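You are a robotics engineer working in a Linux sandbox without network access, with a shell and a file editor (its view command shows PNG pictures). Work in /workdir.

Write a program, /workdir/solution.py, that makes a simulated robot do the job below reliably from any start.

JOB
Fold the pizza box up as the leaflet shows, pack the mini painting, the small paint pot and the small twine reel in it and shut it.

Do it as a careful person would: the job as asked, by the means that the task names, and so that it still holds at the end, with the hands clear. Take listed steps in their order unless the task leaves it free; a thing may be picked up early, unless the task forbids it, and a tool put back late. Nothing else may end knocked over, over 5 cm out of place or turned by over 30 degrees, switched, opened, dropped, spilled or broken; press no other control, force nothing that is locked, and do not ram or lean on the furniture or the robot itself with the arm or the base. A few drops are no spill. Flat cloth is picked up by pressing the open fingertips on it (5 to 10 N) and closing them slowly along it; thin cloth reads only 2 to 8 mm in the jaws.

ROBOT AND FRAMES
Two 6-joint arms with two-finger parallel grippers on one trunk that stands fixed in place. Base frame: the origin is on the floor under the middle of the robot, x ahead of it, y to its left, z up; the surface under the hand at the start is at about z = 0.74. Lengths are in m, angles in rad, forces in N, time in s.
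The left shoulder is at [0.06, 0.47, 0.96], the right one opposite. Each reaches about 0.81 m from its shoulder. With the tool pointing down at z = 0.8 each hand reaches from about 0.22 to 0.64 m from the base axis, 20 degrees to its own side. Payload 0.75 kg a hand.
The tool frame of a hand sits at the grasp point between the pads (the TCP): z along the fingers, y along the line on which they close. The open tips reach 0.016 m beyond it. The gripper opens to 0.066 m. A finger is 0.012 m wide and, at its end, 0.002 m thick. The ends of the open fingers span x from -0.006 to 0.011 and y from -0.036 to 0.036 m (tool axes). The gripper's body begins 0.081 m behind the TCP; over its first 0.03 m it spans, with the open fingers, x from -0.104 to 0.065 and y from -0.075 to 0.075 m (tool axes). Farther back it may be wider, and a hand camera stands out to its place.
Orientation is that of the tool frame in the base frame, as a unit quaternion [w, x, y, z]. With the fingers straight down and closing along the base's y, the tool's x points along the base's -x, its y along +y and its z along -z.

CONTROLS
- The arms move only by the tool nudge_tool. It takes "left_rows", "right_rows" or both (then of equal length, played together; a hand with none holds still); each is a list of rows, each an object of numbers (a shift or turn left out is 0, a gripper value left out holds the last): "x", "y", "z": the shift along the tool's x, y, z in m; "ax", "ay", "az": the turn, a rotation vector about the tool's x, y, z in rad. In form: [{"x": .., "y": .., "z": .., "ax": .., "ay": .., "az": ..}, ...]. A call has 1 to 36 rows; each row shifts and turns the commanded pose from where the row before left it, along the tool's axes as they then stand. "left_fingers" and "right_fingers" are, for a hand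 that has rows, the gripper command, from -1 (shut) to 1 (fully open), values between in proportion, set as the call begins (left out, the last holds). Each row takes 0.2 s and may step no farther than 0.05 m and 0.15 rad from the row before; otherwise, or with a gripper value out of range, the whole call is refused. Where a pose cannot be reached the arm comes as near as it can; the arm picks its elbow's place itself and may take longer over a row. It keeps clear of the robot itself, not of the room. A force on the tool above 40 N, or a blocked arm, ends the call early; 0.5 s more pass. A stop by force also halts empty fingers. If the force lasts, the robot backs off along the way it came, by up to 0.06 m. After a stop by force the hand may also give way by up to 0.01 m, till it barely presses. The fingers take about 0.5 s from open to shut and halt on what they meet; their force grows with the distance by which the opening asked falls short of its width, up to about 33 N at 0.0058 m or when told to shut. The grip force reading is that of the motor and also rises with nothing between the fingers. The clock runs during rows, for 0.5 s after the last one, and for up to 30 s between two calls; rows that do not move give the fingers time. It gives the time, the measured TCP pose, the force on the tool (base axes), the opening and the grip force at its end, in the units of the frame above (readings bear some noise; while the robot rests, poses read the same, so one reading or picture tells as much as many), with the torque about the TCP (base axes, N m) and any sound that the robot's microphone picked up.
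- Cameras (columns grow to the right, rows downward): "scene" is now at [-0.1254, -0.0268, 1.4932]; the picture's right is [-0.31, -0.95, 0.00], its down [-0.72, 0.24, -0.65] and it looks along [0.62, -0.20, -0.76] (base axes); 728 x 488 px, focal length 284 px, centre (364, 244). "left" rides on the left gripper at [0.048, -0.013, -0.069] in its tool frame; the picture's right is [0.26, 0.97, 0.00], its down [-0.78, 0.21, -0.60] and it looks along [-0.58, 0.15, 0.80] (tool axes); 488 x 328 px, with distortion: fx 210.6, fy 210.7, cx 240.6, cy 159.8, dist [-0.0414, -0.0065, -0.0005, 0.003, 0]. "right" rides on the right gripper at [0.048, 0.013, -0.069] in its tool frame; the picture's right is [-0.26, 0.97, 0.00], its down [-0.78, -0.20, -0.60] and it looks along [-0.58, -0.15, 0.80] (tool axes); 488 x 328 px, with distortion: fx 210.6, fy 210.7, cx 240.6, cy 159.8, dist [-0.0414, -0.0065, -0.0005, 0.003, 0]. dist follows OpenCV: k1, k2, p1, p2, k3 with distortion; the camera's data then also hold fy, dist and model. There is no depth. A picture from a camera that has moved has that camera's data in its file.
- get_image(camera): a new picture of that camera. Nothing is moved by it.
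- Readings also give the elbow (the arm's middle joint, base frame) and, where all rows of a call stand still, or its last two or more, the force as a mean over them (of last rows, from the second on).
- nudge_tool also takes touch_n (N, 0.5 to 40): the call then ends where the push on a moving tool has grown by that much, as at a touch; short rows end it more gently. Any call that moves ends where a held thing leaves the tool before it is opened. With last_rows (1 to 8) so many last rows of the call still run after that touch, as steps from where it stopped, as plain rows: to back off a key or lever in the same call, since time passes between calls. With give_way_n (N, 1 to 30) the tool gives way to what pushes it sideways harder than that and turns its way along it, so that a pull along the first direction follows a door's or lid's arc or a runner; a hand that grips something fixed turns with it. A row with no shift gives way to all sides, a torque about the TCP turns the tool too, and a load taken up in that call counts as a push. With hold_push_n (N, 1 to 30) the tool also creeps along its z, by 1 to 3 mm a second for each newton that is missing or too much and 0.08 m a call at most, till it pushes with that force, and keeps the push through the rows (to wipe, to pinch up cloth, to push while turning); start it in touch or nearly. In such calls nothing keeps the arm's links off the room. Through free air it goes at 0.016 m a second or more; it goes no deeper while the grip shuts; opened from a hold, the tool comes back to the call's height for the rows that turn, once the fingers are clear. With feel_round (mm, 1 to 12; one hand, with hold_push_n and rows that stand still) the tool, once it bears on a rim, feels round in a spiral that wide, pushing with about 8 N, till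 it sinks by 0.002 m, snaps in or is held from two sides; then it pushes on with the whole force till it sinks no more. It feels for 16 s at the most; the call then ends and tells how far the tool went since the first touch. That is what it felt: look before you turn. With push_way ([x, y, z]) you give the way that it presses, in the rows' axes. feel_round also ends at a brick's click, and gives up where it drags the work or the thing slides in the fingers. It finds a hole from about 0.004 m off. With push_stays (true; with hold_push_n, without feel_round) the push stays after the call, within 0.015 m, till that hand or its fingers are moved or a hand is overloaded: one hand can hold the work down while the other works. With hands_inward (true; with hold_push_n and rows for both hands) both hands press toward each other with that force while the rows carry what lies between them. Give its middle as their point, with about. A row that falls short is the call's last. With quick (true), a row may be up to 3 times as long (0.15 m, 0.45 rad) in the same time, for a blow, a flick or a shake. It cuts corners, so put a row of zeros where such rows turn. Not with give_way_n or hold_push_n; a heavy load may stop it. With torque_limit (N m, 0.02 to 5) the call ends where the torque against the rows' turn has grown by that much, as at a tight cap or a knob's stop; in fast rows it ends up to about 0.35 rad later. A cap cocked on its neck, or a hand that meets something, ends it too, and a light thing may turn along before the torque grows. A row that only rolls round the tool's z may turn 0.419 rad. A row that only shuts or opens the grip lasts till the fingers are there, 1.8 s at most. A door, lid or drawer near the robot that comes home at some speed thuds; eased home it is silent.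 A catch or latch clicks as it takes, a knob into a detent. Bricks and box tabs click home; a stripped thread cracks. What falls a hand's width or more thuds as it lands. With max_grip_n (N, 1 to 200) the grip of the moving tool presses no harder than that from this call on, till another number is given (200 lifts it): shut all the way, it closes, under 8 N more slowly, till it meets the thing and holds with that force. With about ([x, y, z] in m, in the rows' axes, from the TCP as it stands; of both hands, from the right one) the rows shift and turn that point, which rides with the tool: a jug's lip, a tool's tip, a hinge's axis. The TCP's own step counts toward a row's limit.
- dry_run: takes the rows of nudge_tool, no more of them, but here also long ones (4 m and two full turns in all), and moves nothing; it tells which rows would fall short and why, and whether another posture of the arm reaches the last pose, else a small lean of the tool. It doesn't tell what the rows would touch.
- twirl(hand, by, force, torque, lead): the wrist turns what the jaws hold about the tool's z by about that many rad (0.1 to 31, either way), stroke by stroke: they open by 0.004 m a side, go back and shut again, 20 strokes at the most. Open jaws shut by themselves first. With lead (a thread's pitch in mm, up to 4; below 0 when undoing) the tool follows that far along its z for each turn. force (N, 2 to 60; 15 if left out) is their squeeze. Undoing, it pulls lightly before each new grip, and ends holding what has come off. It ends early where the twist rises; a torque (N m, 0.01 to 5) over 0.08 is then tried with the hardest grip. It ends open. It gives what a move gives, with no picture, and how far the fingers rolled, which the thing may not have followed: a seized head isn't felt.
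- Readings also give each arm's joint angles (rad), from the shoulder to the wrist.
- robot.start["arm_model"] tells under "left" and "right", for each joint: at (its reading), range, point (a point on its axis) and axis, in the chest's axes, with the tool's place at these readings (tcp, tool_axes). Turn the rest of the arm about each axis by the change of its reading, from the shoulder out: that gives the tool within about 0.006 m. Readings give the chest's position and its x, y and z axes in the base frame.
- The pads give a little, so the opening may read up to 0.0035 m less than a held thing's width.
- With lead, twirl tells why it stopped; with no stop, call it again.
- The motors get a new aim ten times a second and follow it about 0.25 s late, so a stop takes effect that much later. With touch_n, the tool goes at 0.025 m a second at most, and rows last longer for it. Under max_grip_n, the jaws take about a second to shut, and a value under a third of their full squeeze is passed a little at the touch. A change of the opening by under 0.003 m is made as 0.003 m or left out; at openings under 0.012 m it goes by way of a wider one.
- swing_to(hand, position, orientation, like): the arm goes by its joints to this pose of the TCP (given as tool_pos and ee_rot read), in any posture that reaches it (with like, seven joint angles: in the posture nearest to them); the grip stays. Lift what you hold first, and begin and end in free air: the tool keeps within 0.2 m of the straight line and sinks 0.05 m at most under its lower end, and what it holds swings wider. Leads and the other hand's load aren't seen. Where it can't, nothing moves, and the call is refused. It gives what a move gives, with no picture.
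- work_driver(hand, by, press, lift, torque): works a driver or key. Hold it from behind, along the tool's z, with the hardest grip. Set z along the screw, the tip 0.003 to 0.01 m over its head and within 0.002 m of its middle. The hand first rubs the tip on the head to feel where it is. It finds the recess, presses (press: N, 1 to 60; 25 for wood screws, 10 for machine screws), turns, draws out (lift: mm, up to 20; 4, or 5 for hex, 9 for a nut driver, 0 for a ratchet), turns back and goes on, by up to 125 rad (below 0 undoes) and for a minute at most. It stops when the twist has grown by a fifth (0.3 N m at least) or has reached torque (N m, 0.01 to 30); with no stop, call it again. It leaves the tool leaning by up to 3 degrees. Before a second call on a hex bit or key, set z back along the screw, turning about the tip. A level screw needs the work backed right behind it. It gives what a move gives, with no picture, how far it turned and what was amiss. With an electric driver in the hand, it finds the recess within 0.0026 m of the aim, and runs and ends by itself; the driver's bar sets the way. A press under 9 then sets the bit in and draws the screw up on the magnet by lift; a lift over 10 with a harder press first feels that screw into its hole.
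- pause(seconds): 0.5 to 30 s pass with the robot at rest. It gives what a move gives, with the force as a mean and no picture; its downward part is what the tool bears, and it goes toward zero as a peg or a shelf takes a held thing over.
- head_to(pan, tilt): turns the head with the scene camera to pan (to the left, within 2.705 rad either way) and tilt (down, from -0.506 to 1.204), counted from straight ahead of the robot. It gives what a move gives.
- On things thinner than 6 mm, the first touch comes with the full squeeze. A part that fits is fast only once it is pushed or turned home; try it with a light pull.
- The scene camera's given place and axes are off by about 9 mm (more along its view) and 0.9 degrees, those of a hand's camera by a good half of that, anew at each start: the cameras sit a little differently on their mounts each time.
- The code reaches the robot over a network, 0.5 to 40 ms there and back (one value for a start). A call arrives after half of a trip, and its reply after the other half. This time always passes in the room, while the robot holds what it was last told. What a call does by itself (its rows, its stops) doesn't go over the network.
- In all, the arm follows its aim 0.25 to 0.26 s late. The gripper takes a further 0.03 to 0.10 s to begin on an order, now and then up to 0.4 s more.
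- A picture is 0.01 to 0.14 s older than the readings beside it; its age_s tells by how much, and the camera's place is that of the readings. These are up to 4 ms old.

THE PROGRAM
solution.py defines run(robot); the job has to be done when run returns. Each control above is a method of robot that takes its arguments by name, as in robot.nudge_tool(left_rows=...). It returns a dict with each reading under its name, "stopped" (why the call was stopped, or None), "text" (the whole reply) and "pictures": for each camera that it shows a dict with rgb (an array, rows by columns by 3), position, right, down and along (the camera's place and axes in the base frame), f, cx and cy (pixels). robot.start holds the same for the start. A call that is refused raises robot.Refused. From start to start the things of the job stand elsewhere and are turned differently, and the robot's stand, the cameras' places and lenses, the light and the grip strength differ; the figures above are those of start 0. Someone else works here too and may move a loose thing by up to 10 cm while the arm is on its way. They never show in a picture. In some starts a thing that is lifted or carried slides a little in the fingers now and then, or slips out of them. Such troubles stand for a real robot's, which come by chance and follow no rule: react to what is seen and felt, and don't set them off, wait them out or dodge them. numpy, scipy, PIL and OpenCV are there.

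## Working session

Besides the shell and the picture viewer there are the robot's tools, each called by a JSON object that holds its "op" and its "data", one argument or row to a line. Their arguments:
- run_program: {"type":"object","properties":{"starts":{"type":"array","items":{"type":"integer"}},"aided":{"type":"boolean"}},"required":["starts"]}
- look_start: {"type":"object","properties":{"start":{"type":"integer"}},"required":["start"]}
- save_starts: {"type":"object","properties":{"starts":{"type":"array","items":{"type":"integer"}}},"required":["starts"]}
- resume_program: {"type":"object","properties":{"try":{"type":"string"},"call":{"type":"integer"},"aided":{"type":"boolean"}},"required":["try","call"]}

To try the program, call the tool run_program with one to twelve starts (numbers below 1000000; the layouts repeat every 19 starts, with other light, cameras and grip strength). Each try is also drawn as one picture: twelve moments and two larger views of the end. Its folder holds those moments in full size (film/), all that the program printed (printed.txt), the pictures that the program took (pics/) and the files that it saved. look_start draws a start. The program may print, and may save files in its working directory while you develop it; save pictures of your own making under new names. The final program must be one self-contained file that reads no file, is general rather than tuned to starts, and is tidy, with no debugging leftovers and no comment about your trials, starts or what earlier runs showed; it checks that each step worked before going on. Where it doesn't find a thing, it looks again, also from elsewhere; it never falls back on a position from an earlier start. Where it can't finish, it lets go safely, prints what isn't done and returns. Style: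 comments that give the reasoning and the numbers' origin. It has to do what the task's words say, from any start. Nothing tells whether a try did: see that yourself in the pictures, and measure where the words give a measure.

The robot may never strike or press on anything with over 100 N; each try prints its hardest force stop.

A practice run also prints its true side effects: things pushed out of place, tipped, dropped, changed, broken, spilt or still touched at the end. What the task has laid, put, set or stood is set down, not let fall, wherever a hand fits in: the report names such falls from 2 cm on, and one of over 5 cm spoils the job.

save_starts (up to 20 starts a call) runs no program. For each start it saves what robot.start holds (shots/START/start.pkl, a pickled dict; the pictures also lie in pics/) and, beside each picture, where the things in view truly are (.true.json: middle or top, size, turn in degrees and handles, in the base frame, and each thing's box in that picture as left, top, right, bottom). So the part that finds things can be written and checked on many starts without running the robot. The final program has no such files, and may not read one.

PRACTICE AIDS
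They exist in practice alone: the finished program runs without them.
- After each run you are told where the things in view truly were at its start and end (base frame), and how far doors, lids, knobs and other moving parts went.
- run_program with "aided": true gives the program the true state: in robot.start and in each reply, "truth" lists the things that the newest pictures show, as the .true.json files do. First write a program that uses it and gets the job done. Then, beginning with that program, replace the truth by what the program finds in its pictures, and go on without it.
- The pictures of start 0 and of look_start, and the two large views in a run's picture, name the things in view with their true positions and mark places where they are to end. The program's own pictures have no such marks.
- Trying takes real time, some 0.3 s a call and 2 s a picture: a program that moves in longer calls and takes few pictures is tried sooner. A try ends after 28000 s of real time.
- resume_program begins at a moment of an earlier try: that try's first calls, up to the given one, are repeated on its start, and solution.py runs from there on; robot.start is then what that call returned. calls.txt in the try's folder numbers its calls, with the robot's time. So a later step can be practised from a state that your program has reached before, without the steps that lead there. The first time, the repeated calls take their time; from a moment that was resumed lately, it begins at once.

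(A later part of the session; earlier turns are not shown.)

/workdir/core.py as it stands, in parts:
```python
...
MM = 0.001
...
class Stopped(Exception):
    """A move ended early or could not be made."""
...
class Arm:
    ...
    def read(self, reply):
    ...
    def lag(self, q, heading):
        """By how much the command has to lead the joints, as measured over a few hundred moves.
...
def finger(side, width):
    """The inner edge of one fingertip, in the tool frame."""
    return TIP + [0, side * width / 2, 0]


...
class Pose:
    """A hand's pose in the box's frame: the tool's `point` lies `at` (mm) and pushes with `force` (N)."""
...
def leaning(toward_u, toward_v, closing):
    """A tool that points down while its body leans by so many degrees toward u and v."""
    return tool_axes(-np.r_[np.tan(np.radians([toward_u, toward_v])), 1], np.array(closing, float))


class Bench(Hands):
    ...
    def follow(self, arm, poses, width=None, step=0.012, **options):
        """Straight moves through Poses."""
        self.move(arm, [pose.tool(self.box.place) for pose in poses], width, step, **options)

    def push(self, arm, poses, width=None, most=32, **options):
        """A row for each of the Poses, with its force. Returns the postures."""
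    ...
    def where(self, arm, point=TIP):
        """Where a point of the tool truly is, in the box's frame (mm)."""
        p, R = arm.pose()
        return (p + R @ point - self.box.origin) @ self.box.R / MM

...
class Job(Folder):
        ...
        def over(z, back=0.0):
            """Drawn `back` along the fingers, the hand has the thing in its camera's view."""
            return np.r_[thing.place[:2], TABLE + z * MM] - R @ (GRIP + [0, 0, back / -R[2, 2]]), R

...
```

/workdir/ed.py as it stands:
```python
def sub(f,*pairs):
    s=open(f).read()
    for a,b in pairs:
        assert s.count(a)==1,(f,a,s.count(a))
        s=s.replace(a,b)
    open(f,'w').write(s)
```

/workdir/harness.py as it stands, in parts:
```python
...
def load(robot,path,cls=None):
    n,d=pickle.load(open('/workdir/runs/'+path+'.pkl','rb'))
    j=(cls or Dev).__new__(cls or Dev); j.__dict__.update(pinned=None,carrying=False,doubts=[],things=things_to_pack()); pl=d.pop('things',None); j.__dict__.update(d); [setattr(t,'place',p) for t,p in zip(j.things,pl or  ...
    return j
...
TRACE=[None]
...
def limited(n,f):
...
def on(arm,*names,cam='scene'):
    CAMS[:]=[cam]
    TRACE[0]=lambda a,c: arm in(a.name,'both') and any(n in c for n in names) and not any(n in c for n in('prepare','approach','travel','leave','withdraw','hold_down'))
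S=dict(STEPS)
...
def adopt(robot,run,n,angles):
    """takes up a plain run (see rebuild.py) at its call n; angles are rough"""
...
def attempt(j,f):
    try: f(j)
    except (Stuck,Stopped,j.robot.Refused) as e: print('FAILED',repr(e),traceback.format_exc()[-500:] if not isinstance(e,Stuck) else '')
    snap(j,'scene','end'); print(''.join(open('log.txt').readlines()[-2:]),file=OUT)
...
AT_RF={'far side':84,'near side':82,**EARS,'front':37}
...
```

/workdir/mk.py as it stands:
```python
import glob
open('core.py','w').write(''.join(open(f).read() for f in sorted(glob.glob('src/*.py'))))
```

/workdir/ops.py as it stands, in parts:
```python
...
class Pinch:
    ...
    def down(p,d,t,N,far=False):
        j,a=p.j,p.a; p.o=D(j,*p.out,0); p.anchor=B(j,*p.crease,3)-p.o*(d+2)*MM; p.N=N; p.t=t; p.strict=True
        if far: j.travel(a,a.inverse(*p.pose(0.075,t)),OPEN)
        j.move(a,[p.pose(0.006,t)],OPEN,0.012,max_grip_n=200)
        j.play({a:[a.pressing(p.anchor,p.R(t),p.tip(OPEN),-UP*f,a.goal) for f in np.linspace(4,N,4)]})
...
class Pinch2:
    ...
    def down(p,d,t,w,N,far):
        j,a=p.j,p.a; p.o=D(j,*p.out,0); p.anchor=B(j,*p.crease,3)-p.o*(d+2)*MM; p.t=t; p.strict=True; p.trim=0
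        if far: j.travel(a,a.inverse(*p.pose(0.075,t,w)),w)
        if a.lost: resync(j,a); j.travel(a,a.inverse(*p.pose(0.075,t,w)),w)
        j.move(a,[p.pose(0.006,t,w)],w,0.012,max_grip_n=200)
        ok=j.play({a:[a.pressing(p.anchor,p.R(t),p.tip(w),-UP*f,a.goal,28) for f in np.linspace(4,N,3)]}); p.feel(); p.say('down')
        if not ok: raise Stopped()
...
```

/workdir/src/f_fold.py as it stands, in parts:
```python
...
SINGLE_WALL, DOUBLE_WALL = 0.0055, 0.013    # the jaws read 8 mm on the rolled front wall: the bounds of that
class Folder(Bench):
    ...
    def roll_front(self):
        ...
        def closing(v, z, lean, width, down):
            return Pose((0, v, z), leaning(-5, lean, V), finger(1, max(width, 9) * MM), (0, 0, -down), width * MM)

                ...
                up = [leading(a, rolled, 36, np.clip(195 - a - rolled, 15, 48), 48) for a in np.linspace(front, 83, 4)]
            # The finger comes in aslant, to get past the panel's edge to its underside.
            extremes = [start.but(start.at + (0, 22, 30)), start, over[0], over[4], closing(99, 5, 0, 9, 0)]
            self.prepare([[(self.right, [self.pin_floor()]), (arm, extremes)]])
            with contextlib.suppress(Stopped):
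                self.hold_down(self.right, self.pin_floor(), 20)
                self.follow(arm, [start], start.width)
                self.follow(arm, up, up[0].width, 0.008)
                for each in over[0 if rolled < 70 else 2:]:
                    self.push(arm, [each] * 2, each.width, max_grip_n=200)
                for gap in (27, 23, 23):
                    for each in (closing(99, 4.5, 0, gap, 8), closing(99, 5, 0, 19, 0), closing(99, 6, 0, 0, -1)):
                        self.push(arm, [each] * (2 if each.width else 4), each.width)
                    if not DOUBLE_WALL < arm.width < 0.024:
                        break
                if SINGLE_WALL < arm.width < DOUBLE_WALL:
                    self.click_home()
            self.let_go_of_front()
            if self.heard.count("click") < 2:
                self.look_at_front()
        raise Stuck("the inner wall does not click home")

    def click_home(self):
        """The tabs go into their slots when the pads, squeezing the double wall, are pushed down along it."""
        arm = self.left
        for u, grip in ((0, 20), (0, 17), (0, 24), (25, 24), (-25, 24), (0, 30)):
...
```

```bash
cd /workdir; ls runs | tail -22; cut -c1-210 runs/121_*/log.txt | head -60; echo ------; cut -c1-210 runs/124_*/log.txt | head -70
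```

```text
114_start17
115_start17
116_start17
117_start190
117_start191
117_start192
117_start193
117_start195
117_start196
117_start199
117_start201
117_start205
117_start206
117_start207
117_start208
118_start206
119_start193
120_start192
121_start192
122_start206
123_start206
124_start192
adopted {'far side': 85.5, 'near side': 75.8, 'far front ear': 90.8, 'near front ear': 90.8, 'far back ear': 93.2, 'near back ear': 92.2, 'front': 36.0, 'top': 1.3, 'inner': 1.4, 'back': 0.0}
[383] look -  | at [ 397. -115.   -4.] err [0. 0. 0.] play 0 share 0.93 0.2s
[384] adopted fS=86 nS=76 fFE=91 nFE=91 fBE=93 nBE=92 F=36 T=1 I=1 [ 395. -108.   -3.]
[384] shift r clamp [91.6  0.  28. ] from [ 397. -115.   -4.] to [336. -16.   8.]
   resync l [0. 0. 0.]
   resync r [1. 1. 2.]
[390] look r  | at [ 396. -115.   -4.] err [-0.2 -0.   0. ] play 3 share 0.92 0.3s
[397] look -  | at [337. -18.   8.] err [ 1.2  0.8 -0.1] play 0 share 0.96 0.2s
[400] look r  | at [337. -18.   8.] err [ 1.2  1.  -0.1] play 2 share 0.93 0.3s
[404] look l  | at [337. -18.   8.] err [ 1.4  0.8 -0.2] play 2 share 0.91 0.3s
[405] prepared roll_front: 0 rooms [16.9] box 30.0 2.1s
  [409] roll_front:1719 l [  4. 226.  14.] [  0. 183.  49.] miss [ 0.  1. -1.] w56 F [-3.  3.  4.] g0 |  box [-2.  6.  1.] z0
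  [411] roll_front:1720 l [  4. 117.  59.] [ 2. 65. 79.] miss [ 2.  2. -0.] w56 F [-3.  8.  3.] g0 | fS=80.5 fFE=122.5 nFE=106.9 F=94.1 T=32.5 I=13.1 box [-2.  6.  1.] z0
  [413] roll_front:1722 l [  3. 104.  47.] [ 2. 57. 63.] miss [3. 1. 4.] w50 F [-1.  6.  6.] g1 | nS=79.4 fFE=115.0 nFE=113.6 T=58.1 box [-2.  6.  1.] z0
  [415] roll_front:1722 l [  3. 101.  45.] [ 2. 58. 58.] miss [ 3. -3.  7.] w45 F [-1.  4. 12.] g2 | fS=82.8 nS=82.6 fFE=114.1 nFE=114.8 F=92.7 T=65.6 I=14.4 box [-2.  6.  1.] z0
  [417] roll_front:1722 l [  2. 102.  39.] [ 2. 61. 47.] miss [ 2. -1.  4.] w41 F [-0.  2.  9.] g2 | fS=91.4 nS=91.6 fFE=110.0 nFE=111.8 F=88.0 T=86.7 box [-2.  6.  1.] z0
  [419] roll_front:1722 l [  2. 101.  42.] [ 2. 62. 47.] miss [ 2. -3. 10.] w39 F [-3.  8. 18.] g8 | fFE=108.9 nFE=110.8 I=15.5 box [-2.  6.  1.] z0
  [421] roll_front:1722 l [  2. 101.  44.] [ 2. 62. 46.] miss [ 2. -4. 18.] w38 F [-7. 18. 29.] g20 | T=83.0 I=20.7 box [-1.  6.  1.] z0
   [423] STOPPED stopped in row 2 (left hand): the force on the tool passed its limit at 42 N (the readings are from after the stop); the commanded pose is now the mea @ roll_front:1722
  [423] roll_front:1722 l [  3. 102.  44.] [ 3. 61. 45.] miss [0. 0. 0.] w41 F [-1.  2.  2.] g8 | fFE=104.7 nFE=107.9 box [-1.  6.  1.] z0
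  [425] let_go_of_front:1753 l [  0. 112.  43.] [ 1. 46. 43.] miss [ 1.  3. -2.] w66 F [-3. 10.  2.] g0 | fS=85.5 nS=81.4 fFE=91.0 nFE=91.1 F=74.9 T=46.6 I=6.1 box [-1.  6.  1.] z0
[430] look l nS=79 F=52 T=34(-13)!! I=16(+10)!! | at [337. -22.   8.] err [0.6 0.4 0.2] play 2 share 0.93 1.0s
   resync r [-0. -1. -3.]
[434] look r T=35(-11)!! I=17(+11)!! | at [337. -22.   8.] err [0.7 0.5 0.2] play 3 share 0.93 0.3s
   resync l [-1. -0. -0.]
[439] look l T=37(-9)!! I=14(+8)!! | at [337. -23.   8.] err [0.8 0.2 0.1] play 2 share 0.91 0.3s
[440] prepared roll_front: 0 rooms [18.2] box 43.3 0.7s
  [444] roll_front:1719 l [  4. 177.  39.] [ -0. 137.  83.] miss [-0.  1. -1.] w60 F [-3.  4.  4.] g0 |  box [-1.  7.  1.] z0
  [446] roll_front:1720 l [  5. 111.  47.] [ 2. 78. 82.] miss [ 2.  1. -0.] w48 F [-3.  6.  3.] g0 | F=75.4 T=53.5 I=7.8 box [-1.  7.  1.] z0
  [448] roll_front:1722 l [  2. 107.  44.] [ 1. 58. 61.] miss [2. 2. 2.] w51 F [-2.  6.  5.] g0 | nS=83.9 nFE=97.4 F=84.0 T=72.5 I=13.9 box [-1.  7.  1.] z0
  [450] roll_front:1722 l [  2. 106.  39.] [ 1. 62. 51.] miss [2. 2. 1.] w45 F [-2.  6.  5.] g1 | fS=87.8 nS=88.1 fFE=88.7 nFE=95.4 F=80.9 T=83.9 I=17.6 box [-1.  7.  1.] z0
  [452] roll_front:1722 l [  1. 104.  37.] [ 1. 63. 44.] miss [1. 0. 1.] w42 F [-2.  4.  6.] g4 | fS=89.8 nS=91.1 nFE=94.7 F=81.9 T=89.3 I=21.5 box [-1.  7.  1.] z0
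  [454] roll_front:1722 l [  1. 103.  35.] [ 1. 67. 38.] miss [1. 0. 2.] w36 F [-2.  6. 10.] g1 | nS=91.9 nFE=93.9 F=83.8 T=82.7 I=39.6 box [-1.  7.  1.] z0
  [456] roll_front:1722 l [ -1. 103.  25.] [-0. 70. 25.] miss [-0.  1. -2.] w33 F [-1.  5.  4.] g2 | nS=89.3 nFE=89.5 F=88.0 T=92.6 I=49.5 box [-1.  7.  1.] z0
  [458] roll_front:1722 l [ -1. 100.  17.] [-1. 72. 17.] miss [-1.  0. -2.] w28 F [-0. -2.  6.] g1 | nS=90.0 T=97.3 I=54.5 box [-1.  7.  1.] z0
  [460] roll_front:1722 l [ -2. 100.  11.] [-2. 71. 11.] miss [-2. -0. -1.] w28 F [-4.  6.  5.] g2 | I=57.4 box [-1.  7.  1.] z0
   [462] STOPPED stopped in row 2 (left hand): the held thing left the tool; the commanded pose is now the measured one @ roll_front:1725
  [464] roll_front:1725 l [-1. 99.  4.] [-1. 73.  4.] miss [-1.  0. -1.] w27 F [ 2. -8. -2.] g4 | I=61.2 box [-1.  7.  1.] z0
  [466] roll_front:1725 l [-1. 99.  4.] [-1. 78.  4.] miss [-1. -1. -1.] w21 F [ 2. -8. -0.] g10 | nS=89.3 T=83.5 I=81.6 box [-1.  7.  1.] z0
  [468] roll_front:1725 l [-1. 99.  4.] [-1. 91.  4.] miss [-1.  0. -2.] w8 F [ 3. -8. -0.] g27 | fS=88.4 nS=88.4 F=89.9 T=71.5 I=108.7 box [-1.  7.  1.] z0
  [470] click_home:1740 l [ -1. 102.  22.] [-1. 86. 22.] miss [-1.  1. -2.] w16 F [ 1. -1. -5.] g0 | T=69.8 box [-1.  7.  1.] z0
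  [472] click_home:1741 l [-1. 99. 22.] [-1. 90. 22.] miss [-1.  1. -2.] w9 F [ 1. -3. -0.] g18 | T=71.6 box [-1.  7.  1.] z1
  [474] click_home:1742 l [-1. 99. 22.] [-1. 90. 22.] miss [-1.  1. -2.] w9 F [ 1. -2. -1.] g18 |  box [-1.  7.  1.] z1
   [476] heard: click, click @ roll_front:1729 click_home:1744
  [476] click_home:1744 l [ -0. 100.  10.] [-0. 91. 10.] miss [-0.  1. -2.] w9 F [-1. -1. 22.] g18 | T=81.9 I=98.6 box [-1.  7.  1.] z0
  [478] click_home:1744 l [-1. 99.  6.] [-1. 91.  6.] miss [-1.  1. -6.] w9 F [  3. -10.  20.] g18 |  box [-1.  7.  1.] z0
  [480] click_home:1744 l [-1. 99.  6.] [-1. 91.  6.] miss [-1.  1. -6.] w9 F [-0.  0.  1.] g18 |  box [-1.  7.  1.] z0
[484] end fS=89 nS=89 fFE=90 nFE=90 fBE=93 nBE=92 F=90 T=82 I=98 [335. -16.   9.]
------
adopted {'far side': 85.5, 'near side': 81.4, 'far front ear': 88.6, 'near front ear': 88.2, 'far back ear': 93.1, 'near back ear': 92.1, 'front': 50.8, 'top': 47.4, 'inner': 61.3, 'back': -0.0, 'lid': 0.0, 'fa
[425] look -  | at [ 357. -111.   -0.] err [0. 0. 0.] play 0 share 0.98 0.3s
[426] adopted fS=86 nS=81 fFE=89 nFE=88 fBE=93 nBE=92 F=51 T=47 I=61 [ 355. -105.    0.]
   resync r [0. 0. 0.]
[430] look r  | at [ 357. -111.   -0.] err [-0.1  0.2  0.1] play 2 share 0.96 0.3s
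   resync l [ 0. -0.  2.]
[435] look l  | at [ 357. -111.   -0.] err [0.  0.1 0. ] play 1 share 0.95 0.3s
[436] prepared roll_front: 0 rooms [13.9] box 63.3 0.8s
  [440] roll_front:1719 l [  3. 147.  36.] [-0. 99. 72.] miss [-0.  1. -1.] w60 F [-4.  5.  3.] g0 |  box [-1.  7.  0.] z0
  [442] roll_front:1720 l [  3. 110.  39.] [ 2. 64. 51.] miss [2. 2. 2.] w48 F [-5. 10.  3.] g0 | nS=88.0 nFE=119.2 F=76.3 T=49.2 box [-1.  7.  0.] z0
  [444] roll_front:1722 l [  2. 105.  40.] [ 2. 64. 48.] miss [2. 2. 4.] w42 F [-4. 10. 11.] g3 | nS=92.1 nFE=124.8 F=81.9 T=48.0 I=62.4 box [-1.  7.  0.] z0
  [446] roll_front:1722 l [  2. 103.  43.] [ 2. 64. 47.] miss [ 2. -1. 11.] w40 F [-6. 10. 17.] g12 | F=85.2 T=27.9 I=82.3 box [-1.  7.  0.] z0
  [448] roll_front:1722 l [  2. 100.  46.] [ 2. 63. 47.] miss [ 2. -4. 19.] w37 F [-11.  17.  23.] g17 | F=89.7 T=5.0 I=102.8 box [-1.  7.  0.] z0
  [450] roll_front:1722 l [ 2. 98. 46.] [ 2. 62. 47.] miss [ 2. -5. 27.] w36 F [-2.  2. 37.] g30 | F=91.2 T=-1.2 I=107.8 box [-1.  7.  0.] z0
   [452] STOPPED stopped in row 2 (left hand): the force on the tool passed its limit at 42 N (the readings are from after the stop); the commanded pose is now the mea @ roll_front:1722
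  [452] roll_front:1722 l [  3. 101.  45.] [ 4. 60. 46.] miss [0. 0. 0.] w40 F [-3.  5.  2.] g13 | nFE=123.6 F=89.0 T=15.1 I=93.8 box [-1.  7.  0.] z0
  [454] let_go_of_front:1753 l [  3. 113.  43.] [ 3. 47. 43.] miss [ 3.  4. -2.] w66 F [-7. 15.  2.] g1 | nS=81.4 nFE=91.5 F=74.1 T=21.7 I=61.8 box [-1.  7.  0.] z0
[459] look l F=49 T=36(+14)!! I=48(-14)!! | at [ 358. -111.   -0.] err [-0.2  0.3  0.1] play 5 share 0.94 1.1s
   resync r [-1. -1. -3.]
[463] look r T=35(+13)!! I=47(-15)!! | at [ 358. -111.   -0.] err [-0.2  0.4  0.1] play 1 share 0.95 0.3s
   resync l [-1.  0.  1.]
[468] look l T=35(+13)!! I=49(-13)!! | at [ 358. -111.   -1.] err [-0.   0.2 -0. ] play 1 share 0.92 0.3s
[469] prepared roll_front: 0 rooms [13.8] box 64.3 0.8s
  [473] roll_front:1719 l [  3. 157.  36.] [ -1. 116.  80.] miss [-1.  1. -1.] w60 F [-5.  5.  4.] g0 |  box [-2.  6.  1.] z0
  [475] roll_front:1720 l [  3. 110.  40.] [ 1. 68. 63.] miss [ 1.  3. -1.] w48 F [-5.  8.  2.] g0 | F=75.3 T=31.1 I=64.8 box [-2.  6.  1.] z0
  [477] roll_front:1722 l [  2. 108.  33.] [ 1. 68. 40.] miss [ 2.  5. -3.] w41 F [-5.  8.  4.] g1 | fS=86.5 nS=86.7 nFE=89.0 F=82.9 T=41.0 I=84.0 box [-2.  6.  1.] z0
  [479] roll_front:1722 l [ -2. 106.  28.] [-2. 70. 31.] miss [-2.  3. -5.] w36 F [-4.  9.  3.] g1 | fS=87.8 nS=87.8 F=85.4 T=45.0 I=92.5 box [-2.  6.  1.] z0
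  [481] roll_front:1722 l [ -4. 104.  21.] [-4. 72. 21.] miss [-3.  2. -6.] w32 F [-6. 10.  4.] g1 | F=87.1 T=54.4 I=95.2 box [-2.  7.  1.] z0
  [483] roll_front:1722 l [ -5. 102.  12.] [-4. 73. 12.] miss [-4.  2. -7.] w29 F [-1.  2.  3.] g1 | F=88.1 T=57.4 I=99.5 box [-2.  7.  1.] z0
  [485] roll_front:1722 l [ -2. 102.   4.] [-2. 74.  4.] miss [-2.  2. -8.] w29 F [-4.  8.  1.] g1 | I=100.3 box [-1.  6.  1.] z0
  [487] roll_front:1725 l [-2. 99.  3.] [-2. 71.  3.] miss [-2. -0. -1.] w28 F [-5.  8.  9.] g10 | T=52.6 I=99.3 box [-1.  6.  1.] z0
  [489] roll_front:1725 l [-2. 99.  3.] [-2. 76.  3.] miss [-2. -2. -2.] w23 F [ 11. -19. -10.] g29 | F=90.0 T=32.8 I=123.8 box [-1.  7.  1.] z0
  [491] roll_front:1725 l [ -4. 100.   3.] [-4. 77.  3.] miss [-4. -5. -3.] w23 F [ 11. -21.  -8.] g28 |  box [-2.  8.  2.] z0
  [493] roll_front:1725 l [ -3. 100.   3.] [-3. 75.  3.] miss [-3. -0. -1.] w26 F [-7. 12. 15.] g20 | T=41.8 I=112.4 box [-2.  8.  2.] z0
  [495] roll_front:1725 l [ -3. 101.   3.] [-3. 77.  3.] miss [-3. -1. -2.] w24 F [  6. -12.  -9.] g28 | T=37.1 I=118.6 box [-2.  8.  2.] z0
  [497] roll_front:1725 l [ -5. 102.   3.] [-5. 78.  4.] miss [-5. -4. -3.] w23 F [ 2. -7. -7.] g32 | T=33.8 I=122.7 box [-3.  9.  2.] z1
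  [499] roll_front:1725 l [ -5. 101.   3.] [-5. 78.  3.] miss [-4.  2. -1.] w23 F [-11.  20.  20.] g31 |  box [-3.  9.  2.] z0
  [501] roll_front:1725 l [ -4. 101.   3.] [-4. 78.  3.] miss [-4.  0. -2.] w23 F [  7. -15.  -8.] g30 |  box [-3.  9.  2.] z0
  [503] roll_front:1725 l [ -4. 102.   3.] [-4. 79.  3.] miss [-4. -4. -3.] w23 F [ 10. -21.  -6.] g29 |  box [-3.  9.  2.] z0
  [505] let_go_of_front:1753 l [  1. 113.  18.] [ 1. 47. 18.] miss [ 1.  4. -2.] w66 F [-8. 15.  0.] g0 | fS=85.5 nS=81.4 nFE=88.3 F=74.6 T=27.9 I=73.0 box [-2.  9.  2.] z0
[510] look l F=48(-3) T=45(+18)!! I=57(-15)!! | at [ 357. -109.    0.] err [ 0. -0. -0.] play 6 share 0.95 1.1s
FAILED Stuck('enough') 
[511] end fS=86 nS=81 fFE=88 nFE=88 fBE=93 nBE=92 F=51 T=28 I=73 [ 355. -103.    1.]
```

```bash
cd /workdir; cat > st.py <<'E'
import glob,re,pickle,sys,os
sys.path.insert(0,'/workdir')
import core
for d in sorted(glob.glob('runs/1[01]*_start*')):
    f=d+'/log.txt'
    if not os.path.exists(f): continue
    t=open(f).read()
    ck={m[1]:int(m[2]) for m in re.finditer(r'CHECKPOINT (\w+) call (\d+)',t)}
    if 'rf' not in ck or 'ns' not in ck: continue
    looks=sorted(glob.glob(d+'/look_*.pkl'))
    def at(n):
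        l=[x for x in looks if int(x[-8:-4])<=n]
        if not l: return {}
        return pickle.load(open(l[-1],'rb'))['truth'][1]
    o=[]
    for k in ('ns','e2','e4','rf'):
        a=at(ck[k]); o.append('%s %.0f/%.0f'%(k,a.get('far side',-1),a.get('near side',-1)))
    seg=t[t.index('CHECKPOINT rf'):]; seg=seg[:seg.index('CHECKPOINT roll')] if 'CHECKPOINT roll' in seg else seg
    print(d[5:],' '.join(o),'ears %.0f/%.0f'%(a.get('far front ear',-1),a.get('near front ear',-1)),'rolls',seg.count('prepared roll_front'),'stops',seg.count('passed its limit'), 'ok' if 'roll' in ck else 'FAIL')
E
python3 st.py
```

```text
101_start0 ns 82/81 e2 79/82 e4 77/76 rf 77/80 ears 90/88 rolls 1 stops 0 ok
101_start1 ns 84/81 e2 80/78 e4 78/77 rf 78/75 ears 91/91 rolls 1 stops 0 ok
101_start11 ns 86/84 e2 82/80 e4 87/78 rf 87/78 ears 91/89 rolls 1 stops 0 ok
101_start5 ns 84/89 e2 80/89 e4 85/83 rf 85/79 ears 91/89 rolls 1 stops 0 ok
101_start6 ns 84/79 e2 80/76 e4 85/75 rf 85/73 ears 96/92 rolls 2 stops 1 ok
101_start9 ns 84/80 e2 80/76 e4 85/75 rf 85/74 ears 91/90 rolls 2 stops 1 ok
111_start10 ns 85/82 e2 82/77 e4 86/77 rf 86/75 ears 91/92 rolls 1 stops 0 ok
111_start12 ns 84/89 e2 81/83 e4 77/82 rf 77/90 ears 91/91 rolls 2 stops 0 ok
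111_start13 ns 84/82 e2 80/78 e4 85/76 rf 85/74 ears 93/92 rolls 2 stops 1 ok
111_start14 ns 86/80 e2 82/77 e4 87/76 rf 87/76 ears 93/91 rolls 1 stops 0 ok
111_start15 ns 85/81 e2 80/81 e4 86/76 rf 85/75 ears 92/90 rolls 1 stops 0 ok
111_start17 ns 82/82 e2 78/77 e4 76/76 rf 76/65 ears 90/90 rolls 21 stops 13 FAIL
111_start18 ns 80/83 e2 77/83 e4 75/79 rf 75/80 ears 91/90 rolls 1 stops 0 ok
111_start2 ns 87/81 e2 82/77 e4 88/76 rf 88/76 ears 91/90 rolls 1 stops 0 ok
111_start3 ns 84/82 e2 80/78 e4 85/76 rf 85/76 ears 94/88 rolls 1 stops 0 ok
111_start4 ns 88/80 e2 83/76 e4 89/74 rf 89/74 ears 90/91 rolls 2 stops 1 ok
111_start7 ns 84/79 e2 81/75 e4 85/74 rf 85/74 ears 90/90 rolls 2 stops 1 ok
111_start8 ns 85/81 e2 83/77 e4 79/77 rf 79/77 ears 91/93 rolls 1 stops 0 ok
```

```bash
cd /workdir; cat ed.py; cat > /tmp/e1.py <<'E'
import sys; sys.path.insert(0,'/workdir')
from ed import sub
sub('src/f_fold.py',
("""                for each in over[0 if rolled < 70 else 2:]:
                    self.push(arm, [each] * 2, each.width, max_grip_n=200)
                for gap in (27, 23, 23):
                    for each in (closing(99, 4.5, 0, gap, 8), closing(99, 5, 0, 19, 0), closing(99, 6, 0, 0, -1)):
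                        self.push(arm, [each] * (2 if each.width else 4), each.width)
                    if not DOUBLE_WALL < arm.width < 0.024:
                        break
                if SINGLE_WALL < arm.width < DOUBLE_WALL:
                    self.click_home()
""","""                for each in over[0 if rolled < 70 else 2:]:
                    self.push(arm, [each] * 2, each.width, max_grip_n=200)
                    if self.where(arm, each.point)[2] > max(each.at[2], 34) + 8:
                        raise Stopped("the inner wall lies on an ear")      # forced on, the roll would unbend
                for gap in (27, 23, 23, 23):
                    for each in (closing(99, 4.5, 0, gap, 8), closing(99, 5, 0, 19, 0), closing(99, 6, 0, 0, -1)):
                        self.push(arm, [each] * (2 if each.width else 4), each.width)
                    if arm.width < DOUBLE_WALL:
                        break
                    # The roll has bent at its inner crease alone and jams on the ears: draw it down.
                    self.follow(arm, [closing(101, 6, 0, 32, 0), closing(101, 32, 0, 32, 0)], 0.032)
                    self.push(arm, [closing(99.5, 32, 0, 18, 0)] * 4, 0.0)
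                    for z in (27, 22, 17):
                        self.push(arm, [closing(99.5, z, 0, arm.width / MM, 12)] * 2)
                if SINGLE_WALL < arm.width < DOUBLE_WALL:
                    self.click_home()
"""))
E
python3 /tmp/e1.py; python3 mk.py; cat > solution.py <<'E'
import sys; sys.path.insert(0,'/workdir')
from harness import *
def run(robot):
    j=adopt(robot,'117_start192',511,AT_RF); on('left','roll_front','click_home',cam='hand'); attempt(j,limited(1,S['roll']))
E
tail -3 runs/124_start192/calls.txt
```

```text
def sub(f,*pairs):
    s=open(f).read()
    for a,b in pairs:
        assert s.count(a)==1,(f,a,s.count(a))
        s=s.replace(a,b)
    open(f,'w').write(s)
509 715.0 s get_image
510 715.0 s get_image
511 716.3 s get_image
```

{"op": "resume_program", "data": {
  "try": "124_start192",
  "call": 508,
  "aided": true
}}

```text
start 192: the program ran to its end; ended at 747 s after 39 calls; force stops 2, the hardest at 42 N; side effects: none; picture: runs/125_start192/film.png
truly, at the start (base frame, m): pizza box middle [0.33, -0.053, 0.741], turned 157.0 degrees; mini painting middle [0.394, 0.238, 0.752], turned 107.0 degrees; pizza box inside top [0.33, -0.054, 0.743], turned 157.0 degrees; small paint pot middle [0.48, 0.264, 0.754], turned 107.0 degrees; small twine reel middle [0.555, 0.286, 0.754], turned 107.0 degrees; pizza box right side middle [0.223, -0.008, 0.741], turned to 0.0 degrees (shut 90.0, open 0.0); pizza box front wall middle [0.376, 0.059, 0.741], turned to -0.0 degrees (shut 90.0, open 0.0); pizza box right front ear middle [0.27, 0.105, 0.741], turned to -0.0 degrees (shut 90.0, open 0.0); pizza box wall top middle [0.387, 0.084, 0.741], turned to -0.0 degrees (shut 90.0, open 0.0); pizza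 box back wall middle [0.284, -0.164, 0.741], turned to -0.0 degrees (shut 90.0, open 0.0); pizza box right back ear middle [0.178, -0.12, 0.741], turned to 0.0 degrees (shut 90.0, open 0.0); pizza box left side middle [0.437, -0.097, 0.741], turned to 0.0 degrees (shut 90.0, open 0.0); pizza box inner wall middle [0.397, 0.109, 0.741], turned to 0.0 degrees (shut 90.0, open 0.0); pizza box left front ear middle [0.484, 0.016, 0.741], turned to -0.0 degrees (shut 90.0, open 0.0); kit tray middle [0.471, 0.261, 0.745], turned 107.0 degrees; pizza box left back ear middle [0.391, -0.208, 0.741], turned to 0.0 degrees (shut 90.0, open 0.0)
truly, at the end (base frame, m): pizza box middle [0.357, -0.103, 0.741], turned -179.0 degrees; mini painting middle [0.394, 0.238, 0.752], turned 107.0 degrees; pizza box inside top [0.357, -0.104, 0.743], turned -179.0 degrees; small paint pot middle [0.48, 0.264, 0.754], turned 107.0 degrees; small twine reel middle [0.555, 0.286, 0.754], turned 107.0 degrees; pizza box inner wall middle [0.354, 0.007, 0.8], turned to 72.9 degrees (shut 90.0, open 0.0); pizza box left back ear middle [0.425, -0.193, 0.768], turned to 93.0 degrees (shut 90.0, open 0.0); pizza box right back ear middle [0.29, -0.196, 0.769], turned to 92.0 degrees (shut 90.0, open 0.0); pizza box back wall middle [0.359, -0.223, 0.741], turned to -0.0 degrees (shut 90.0, open 0.0); pizza box wall top middle [0.354, 0.025, 0.782], turned to 19.1 degrees (shut 90.0, open 0.0); pizza box front wall middle [0.354, 0.009, 0.76], turned to 51.4 degrees (shut 90.0, open 0.0); pizza box right front ear middle [0.288, -0.011, 0.77], turned to 90.7 degrees (shut 90.0, open 0.0); pizza box left front ear middle [0.419, -0.007, 0.768], turned to 88.2 degrees (shut 90.0, open 0.0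); pizza box left side middle [0.45, -0.101, 0.766], turned to 85.4 degrees (shut 90.0, open 0.0); pizza box right side middle [0.261, -0.105, 0.765], turned to 81.3 degrees (shut 90.0, open 0.0); pizza box lid middle [0.362, -0.339, 0.741], turned to -0.0 degrees (shut 90.0, open 0.0)
truly, parts that move: pizza box right side turns from 90 (shut) to 0 (open) degrees: 0 at the start, 0 to 92.2 on the way, 81.3 at the end; pizza box front wall turns from 90 (shut) to 0 (open) degrees: -0 at the start, -0 to 91.2 on the way, 51.4 at the end; pizza box right front ear turns from 90 (shut) to 0 (open) degrees: -0 at the start, -0 to 125.5 on the way, 90.7 at the end; pizza box wall top turns from 90 (shut) to 0 (open) degrees: -0 at the start, -1.3 to 57.4 on the way, 19.1 at the end; pizza box back wall turns from 90 (shut) to 0 (open) degrees: -0 at the start, -0 to 0.4 on the way, -0 at the end; pizza box right back ear turns from 90 (shut) to 0 (open) degrees: 0 at the start, 0 to 92.1 on the way, 92 at the end; pizza box left side turns from 90 (shut) to 0 (open) degrees: 0 at the start, 0 to 88.3 on the way, 85.4 at the end; pizza box inner wall turns from 90 (shut) to 0 (open) degrees: 0 at the start, 0 to 124.3 on the way, 72.9 at the end
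FAILED Stuck('enough') 
[550] end fS=85 nS=81 fFE=88 nFE=91 fBE=93 nBE=92 F=51 T=19 I=73 [ 357. -103.    1.]
```

```bash
cd /workdir; cut -c1-200 runs/125_*/log.txt
```

```text
adopted {'far side': 85.5, 'near side': 81.3, 'far front ear': 88.5, 'near front ear': 88.3, 'far back ear': 93.0, 'near back ear': 92.1, 'front': 51.1, 'top': 27.7, 'inner': 72.7, 'back': 0.1, 'lid':
[515] look -  | at [ 357. -110.    1.] err [0. 0. 0.] play 0 share 0.96 0.3s
[516] adopted fS=86 nS=81 fFE=88 nFE=88 fBE=93 nBE=92 F=51 T=28 I=73 [ 355. -103.    1.]
   resync r [0. 0. 0.]
[520] look r  | at [ 357. -109.    1.] err [-0.1  0.2  0.1] play 1 share 0.93 0.4s
   resync l [ 0. -0.  2.]
[525] look l  | at [ 357. -109.    0.] err [ 0.1  0.2 -0.1] play 1 share 0.93 0.4s
[526] prepared roll_front: 0 rooms [14.4] box 62.8 0.9s
  [530] roll_front:1719 l [  3. 146.  33.] [ -0. 104.  76.] miss [-0.  1. -1.] w60 F [-4.  6.  4.] g0 |  box [-1.  7.  1.] z0
  [532] roll_front:1720 l [  2. 111.  42.] [ 1. 64. 54.] miss [ 1.  2. -0.] w48 F [-5.  9.  3.] g1 | nS=82.9 nFE=103.7 F=75.9 T=30.4 I=76.7 box [-1.  7.  1.] z0
  [534] roll_front:1722 l [  1. 107.  36.] [ 1. 66. 43.] miss [ 1.  3. -0.] w41 F [-4.  8.  5.] g1 | nS=92.0 nFE=105.8 F=81.9 T=35.1 I=84.0 box [-1.  7.  1.] z0
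  [536] roll_front:1722 l [  1. 104.  38.] [ 1. 67. 41.] miss [1. 1. 5.] w38 F [-5. 12. 13.] g4 | F=84.1 T=22.8 I=97.0 box [-1.  7.  1.] z0
  [538] roll_front:1722 l [  1. 100.  38.] [ 1. 65. 38.] miss [ 1. -2. 11.] w35 F [-5. 10. 18.] g10 | F=89.7 T=10.6 I=110.3 box [-1.  7.  1.] z0
  [540] roll_front:1722 l [ 1. 99. 37.] [ 1. 66. 38.] miss [ 1. -3. 18.] w34 F [-3.  4. 27.] g21 | F=90.8 T=9.8 I=111.9 box [-1.  7.  1.] z0
   [542] STOPPED stopped in row 2 (left hand): the force on the tool passed its limit at 40 N (the readings are from after the stop); the commanded pose is now the mea @ roll_front:1722
  [542] roll_front:1722 l [  2. 104.  30.] [ 2. 62. 31.] miss [0. 0. 0.] w41 F [  8. -16.  -0.] g25 | nS=87.7 nFE=91.9 F=84.7 T=8.7 I=114.2 box [-1.  7.  1.] z0
  [544] let_go_of_front:1760 l [  2. 113.  34.] [ 2. 47. 33.] miss [2. 4. 3.] w66 F [-7. 14.  1.] g0 | nS=81.4 nFE=90.7 F=73.8 T=17.1 I=73.0 box [-0.  7.  1.] z0
[549] look l F=46(-5) T=42(+23)!! I=54(-19)!! | at [ 359. -109.    0.] err [-0.3  0.7 -0.1] play 3 share 0.95 1.2s
FAILED Stuck('enough') 
[550] end fS=85 nS=81 fFE=88 nFE=91 fBE=93 nBE=92 F=51 T=19 I=73 [ 357. -103.    1.]
```

```bash
cd /workdir; cat > solution.py <<'E'
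import sys; sys.path.insert(0,'/workdir')
from harness import *
def roll_x(self):
    arm=self.left
    def closing(v, z, lean, width, down):
        return Pose((0, v, z), leaning(-5, lean, V), finger(1, max(width, 9) * MM), (0, 0, -down), width * MM)
    for gap in (27, 23, 23, 23):
        for each in (closing(99, 4.5, 0, gap, 8), closing(99, 5, 0, 19, 0), closing(99, 6, 0, 0, -1)):
            self.push(arm, [each] * (2 if each.width else 4), each.width)
        if arm.width < DOUBLE_WALL:
            break
        self.follow(arm, [closing(101, 6, 0, 32, 0), closing(101, 32, 0, 32, 0)], 0.032)
        self.push(arm, [closing(99.5, 32, 0, 18, 0)] * 4, 0.0)
        for z in (27, 22, 17):
            self.push(arm, [closing(99.5, z, 0, arm.width / MM, 12)] * 2)
    if SINGLE_WALL < arm.width < DOUBLE_WALL:
        self.click_home()
def run(robot):
    j=adopt(robot,'117_start192',485,AT_RF); j.left.aim=j.left.joints+j.left.lag(j.left.joints,0)
    on('left','roll_x','click_home',cam='hand'); TRACE[0]=lambda a,c: a.name=='left'
    import harness; harness.caller=lambda:'x'
    attempt(j,roll_x)
E
sed -n 483,488p runs/124_start192/calls.txt
```

```text
483 694.7 s nudge_tool
484 694.7 s get_image
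485 696.3 s nudge_tool
486 696.3 s get_image
487 697.9 s nudge_tool
488 697.9 s get_image
```

{"op": "resume_program", "data": {
  "try": "124_start192",
  "call": 485,
  "aided": true
}}

```text
start 192: the program ran to its end; ended at 755 s after 85 calls; force stops 1, the hardest at 42 N; side effects: kit box is still touched; kit box front is still touched; kit box inner is still touched; picture: runs/126_start192/film.png
truly, at the start (base frame, m): pizza box middle [0.33, -0.053, 0.741], turned 157.0 degrees; mini painting middle [0.394, 0.238, 0.752], turned 107.0 degrees; pizza box inside top [0.33, -0.054, 0.743], turned 157.0 degrees; small paint pot middle [0.48, 0.264, 0.754], turned 107.0 degrees; small twine reel middle [0.555, 0.286, 0.754], turned 107.0 degrees; pizza box right side middle [0.223, -0.008, 0.741], turned to 0.0 degrees (shut 90.0, open 0.0); pizza box front wall middle [0.376, 0.059, 0.741], turned to -0.0 degrees (shut 90.0, open 0.0); pizza box right front ear middle [0.27, 0.105, 0.741], turned to -0.0 degrees (shut 90.0, open 0.0); pizza box wall top middle [0.387, 0.084, 0.741], turned to -0.0 degrees (shut 90.0, open 0.0); pizza box back wall middle [0.284, -0.164, 0.741], turned to -0.0 degrees (shut 90.0, open 0.0); pizza box right back ear middle [0.178, -0.12, 0.741], turned to 0.0 degrees (shut 90.0, open 0.0); pizza box left side middle [0.437, -0.097, 0.741], turned to 0.0 degrees (shut 90.0, open 0.0); pizza box inner wall middle [0.397, 0.109, 0.741], turned to 0.0 degrees (shut 90.0, open 0.0); pizza box left front ear middle [0.484, 0.016, 0.741], turned to -0.0 degrees (shut 90.0, open 0.0); kit tray middle [0.471, 0.261, 0.745], turned 107.0 degrees; pizza box left back ear middle [0.391, -0.208, 0.741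], turned to 0.0 degrees (shut 90.0, open 0.0)
truly, at the end (base frame, m): pizza box middle [0.356, -0.102, 0.741], turned 179.0 degrees; mini painting middle [0.394, 0.238, 0.752], turned 107.0 degrees; pizza box inside top [0.356, -0.104, 0.743], turned 179.0 degrees; small twine reel middle [0.555, 0.286, 0.754], turned 107.0 degrees; pizza box front wall middle [0.358, -0.006, 0.766], turned to 90.3 degrees (shut 90.0, open 0.0); pizza box inner wall middle [0.358, -0.012, 0.768], turned to 106.6 degrees (shut 90.0, open 0.0); pizza box wall top middle [0.358, -0.009, 0.79], turned to 73.6 degrees (shut 90.0, open 0.0); pizza box back wall middle [0.353, -0.223, 0.741], turned to 0.0 degrees (shut 90.0, open 0.0); pizza box left back ear middle [0.419, -0.196, 0.766], turned to 92.5 degrees (shut 90.0, open 0.0); pizza box right back ear middle [0.289, -0.193, 0.766], turned to 91.6 degrees (shut 90.0, open 0.0); pizza box left side middle [0.448, -0.105, 0.766], turned to 88.5 degrees (shut 90.0, open 0.0); pizza box right side middle [0.264, -0.1, 0.766], turned to 88.5 degrees (shut 90.0, open 0.0); pizza box lid middle [0.35, -0.339, 0.741], turned to -0.0 degrees (shut 90.0, open 0.0); pizza box left lid wing middle [0.456, -0.344, 0.742], turned to 0.1 degrees (shut 90.0, open 0.0); pizza box right lid wing middle [0.244, -0.339, 0.742], turned to 0.1 degrees (shut 90.0, open 0.0); pizza box lid flap middle [0.347, -0.45, 0.742], turned to 0.0 degrees (shut 90.0, open 0.0)
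truly, parts that move: pizza box right side turns from 90 (shut) to 0 (open) degrees: 0 at the start, 0 to 92.2 on the way, 88.5 at the end; pizza box front wall turns from 90 (shut) to 0 (open) degrees: -0 at the start, -0 to 91.2 on the way, 90.3 at the end; pizza box right front ear turns from 90 (shut) to 0 (open) degrees: -0 at the start, -0 to 125.5 on the way, 89.4 at the end; pizza box wall top turns from 90 (shut) to 0 (open) degrees: -0 at the start, -1.3 to 73.8 on the way, 73.6 at the end; pizza box back wall turns from 90 (shut) to 0 (open) degrees: -0 at the start, -0 to 4 on the way, 0 at the end; pizza box right back ear turns from 90 (shut) to 0 (open) degrees: 0 at the start, 0 to 92.1 on the way, 91.6 at the end; pizza box left side turns from 90 (shut) to 0 (open) degrees: 0 at the start, 0 to 88.5 on the way, 88.5 at the end; pizza box inner wall turns from 90 (shut) to 0 (open) degrees: 0 at the start, 0 to 119.2 on the way, 106.6 at the end
  [568] x l [ -5. 102.   4.] [-6. 94.  3.] miss [-5.  4. -9.] w8 F [-8. 11.  5.] g32 |  box [-4.  9. -0.] z0
[570] end fS=88 nS=88 nFE=89 fBE=92 nBE=92 F=90 T=74 I=107 [ 356. -102.   -1.]
```

```bash
cd /workdir; cut -c1-200 runs/126_*/log.txt
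```

```text
adopted {'far side': 87.7, 'near side': 87.7, 'near front ear': 89.4, 'far back ear': 93.0, 'near back ear': 92.1, 'front': 88.3, 'top': 56.9, 'inner': 100.2, 'back': 0.2, 'lid': -0.2, 'far wing': 0.1
[489] look -  | at [ 359. -111.   -1.] err [0. 0. 0.] play 0 share 0.89 0.3s
[490] adopted fS=88 nS=88 nFE=89 fBE=93 nBE=92 F=88 T=57 I=100 [ 357. -105.    0.]
  [491] x l [-2. 99.  3.] [-3. 72.  3.] miss [-2. -0. -1.] w28 F [-5.  8. 20.] g13 | F=89.6 I=98.4 box [-3.  6.  1.] z0
   [493] STOPPED stopped in row 2 (left hand): the held thing left the tool; the commanded pose is now the measured one @ x
  [494] x l [ -0. 100.   3.] [-0. 82.  3.] miss [-0.  1. -2.] w18 F [ 5. -9. -6.] g4 | T=59.3 I=109.3 box [-1.  6.  1.] z1
  [496] x l [ 0. 99.  3.] [ 0. 91.  3.] miss [ 0.  1. -3.] w8 F [  8. -14.   1.] g33 | F=90.3 T=63.0 I=116.7 box [-1.  6. -0.] z0
  [498] x l [ -0. 103.  21.] [-0. 87. 21.] miss [ 0.  1. -3.] w16 F [ 2. -4. -6.] g3 | F=89.5 T=58.7 I=111.6 B=2.9 box [-1.  9.  1.] z5
  [500] x l [  1. 101.  21.] [ 1. 93. 21.] miss [ 2.  3. -3.] w8 F [-0.  1.  1.] g23 | F=90.4 T=61.3 I=118.3 box [ 0.  8. -0.] z6
  [502] x l [  1. 101.  22.] [ 1. 93. 21.] miss [ 1.  3. -3.] w8 F [-0.  2.  0.] g23 |  box [ 0.  8. -0.] z6
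  [504] x l [ -1. 102.  10.] [-1. 93. 10.] miss [-0.  4. -2.] w8 F [-4.  7. 25.] g22 | B=-0.0 box [-1.  8.  1.] z0
  [506] x l [ -1. 102.   8.] [-1. 94.  8.] miss [-0.  4. -4.] w8 F [-1.  2. 26.] g22 | T=63.0 I=116.7 box [-1.  8.  1.] z0
  [508] x l [ -0. 102.   8.] [-0. 94.  8.] miss [-0.  4. -4.] w8 F [1. 0. 9.] g23 | T=63.7 box [-1.  8.  1.] z0
  [510] x l [ -0. 105.  17.] [-0. 90. 17.] miss [-0.  4. -7.] w14 F [ 1. -0. -7.] g3 | T=60.0 I=112.9 B=3.2 box [-1. 11.  1.] z6
  [512] x l [  1. 104.  18.] [ 1. 95. 18.] miss [ 1.  6. -6.] w9 F [-1.  3. -0.] g18 | F=90.5 T=61.0 I=118.5 box [ 0. 11.  1.] z6
  [514] x l [  1. 103.  19.] [ 1. 95. 19.] miss [ 1.  5. -5.] w9 F [-0.  2.  0.] g18 |  box [ 0. 11.  1.] z7
  [516] x l [ -1. 104.   4.] [-1. 95.  3.] miss [-0.  6. -9.] w9 F [-1.  2. 21.] g17 | B=0.0 box [ 0. 11.  1.] z0
  [518] x l [ -1. 104.   3.] [-1. 95.  3.] miss [-0.  6. -9.] w9 F [ 3. -6. 25.] g17 |  box [ 0. 11.  1.] z0
  [520] x l [ -0. 104.   3.] [-0. 95.  3.] miss [-0.  6. -9.] w8 F [-4.  7.  5.] g18 |  box [ 0. 11.  1.] z0
  [522] x l [  0. 106.  16.] [ 1. 91. 15.] miss [ 1.  5. -9.] w15 F [-0.  0. -5.] g3 | T=58.6 I=113.5 B=3.6 box [ 0. 13.  1.] z6
  [524] x l [  3. 104.  17.] [ 3. 96. 17.] miss [ 3.  6. -7.] w9 F [ 10. -14.  -0.] g23 | F=90.5 T=60.6 I=118.9 box [ 2. 11. -0.] z7
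  [526] x l [  3. 104.  17.] [ 3. 96. 17.] miss [ 3.  6. -7.] w9 F [  9. -13.  -0.] g23 |  box [ 2. 11. -0.] z7
  [528] x l [ -1. 105.   4.] [-1. 97.  3.] miss [-1.  7. -9.] w8 F [ 0. -0. 26.] g22 | B=-0.0 box [ 0. 12.  1.] z0
  [530] x l [ -1. 105.   4.] [-1. 97.  3.] miss [-1.  7. -9.] w8 F [-1.  3. 29.] g22 |  box [ 0. 12.  1.] z0
  [532] x l [ -1. 105.   3.] [-1. 96.  3.] miss [-0.  7. -9.] w8 F [ 1. -1.  8.] g23 |  box [ 0. 11.  1.] z0
  [534] x l [ 20. 101.  18.] [20. 86. 18.] miss [-5. -0. -6.] w14 F [-3.  3. -1.] g3 | T=58.2 I=115.2 B=3.5 box [12.  7. -3.] z6
  [536] x l [22. 99. 18.] [22. 90. 18.] miss [-3.  1. -6.] w9 F [-6.  8.  0.] g22 | T=60.6 I=118.9 box [13.  6. -4.] z6
  [538] x l [22. 99. 18.] [22. 90. 17.] miss [-3.  1. -7.] w9 F [-5.  8.  1.] g22 |  box [13.  6. -4.] z6
  [540] x l [ 21. 101.   6.] [20. 92.  6.] miss [-4.  3. -6.] w9 F [ 3. -5. 18.] g19 | I=118.2 B=0.0 box [16.  7. -1.] z0
  [542] x l [ 20. 101.   3.] [20. 92.  3.] miss [-5.  3. -9.] w9 F [ 5. -8. 25.] g19 | T=62.1 I=117.5 box [16.  7. -1.] z0
  [544] x l [ 20. 101.   3.] [20. 92.  3.] miss [-4.  3. -9.] w9 F [ 5. -9.  9.] g18 |  box [16.  7. -1.] z0
  [546] x l [-21. 105.  19.] [-21.  89.  19.] miss [ 4.  4. -5.] w16 F [  8. -13.  -4.] g2 | T=57.9 I=114.4 B=3.3 box [-5. 13.  9.] z6
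  [548] x l [-22. 104.  18.] [-22.  94.  18.] miss [ 3.  5. -6.] w10 F [ 5. -6.  0.] g21 | F=90.5 T=60.3 I=119.2 box [-5. 13.  9.] z6
  [550] x l [-23. 104.  18.] [-22.  94.  18.] miss [ 3.  6. -6.] w10 F [ 2. -2. -1.] g22 |  box [-6. 13.  9.] z5
  [552] x l [-25. 104.   8.] [-25.  96.   8.] miss [ 1.  7. -4.] w8 F [-2.  4. 25.] g23 | B=0.1 box [-16.  12.   4.] z0
  [554] x l [-25. 105.   6.] [-25.  96.   6.] miss [ 0.  7. -6.] w9 F [-0.  4. 26.] g22 | T=62.1 I=117.5 box [-16.  12.   4.] z0
  [556] x l [-25. 104.   6.] [-25.  96.   5.] miss [ 1.  7. -7.] w8 F [-3.  8.  7.] g22 |  box [-16.  12.   4.] z0
  [558] x l [ -8. 102.  18.] [-8. 86. 18.] miss [-7.  1. -6.] w16 F [-9. 14.  0.] g3 | F=89.6 T=58.2 I=112.6 B=3.9 box [-6.  9. -1.] z7
  [560] x l [ -4. 101.  18.] [-4. 92. 18.] miss [-4.  2. -6.] w9 F [-8. 14.  1.] g14 | nS=88.5 T=73.8 I=106.4 box [-5.  7. -1.] z7
  [562] x l [ -4. 100.  18.] [-4. 91. 18.] miss [-4.  2. -6.] w9 F [-9. 13.  0.] g13 |  box [-4.  7. -1.] z7
  [564] x l [ -6. 102.   4.] [-6. 94.  3.] miss [-5.  4. -9.] w8 F [ 2. -2. 18.] g32 | B=0.0 box [-4.  9. -0.] z0
  [566] x l [ -6. 102.   4.] [-6. 94.  3.] miss [-5.  4. -8.] w8 F [-2.  2. 28.] g32 |  box [-4.  9. -0.] z0
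  [568] x l [ -5. 102.   4.] [-6. 94.  3.] miss [-5.  4. -9.] w8 F [-8. 11.  5.] g32 |  box [-4.  9. -0.] z0
[570] end fS=88 nS=88 nFE=89 fBE=92 nBE=92 F=90 T=74 I=107 [ 356. -102.   -1.]
```

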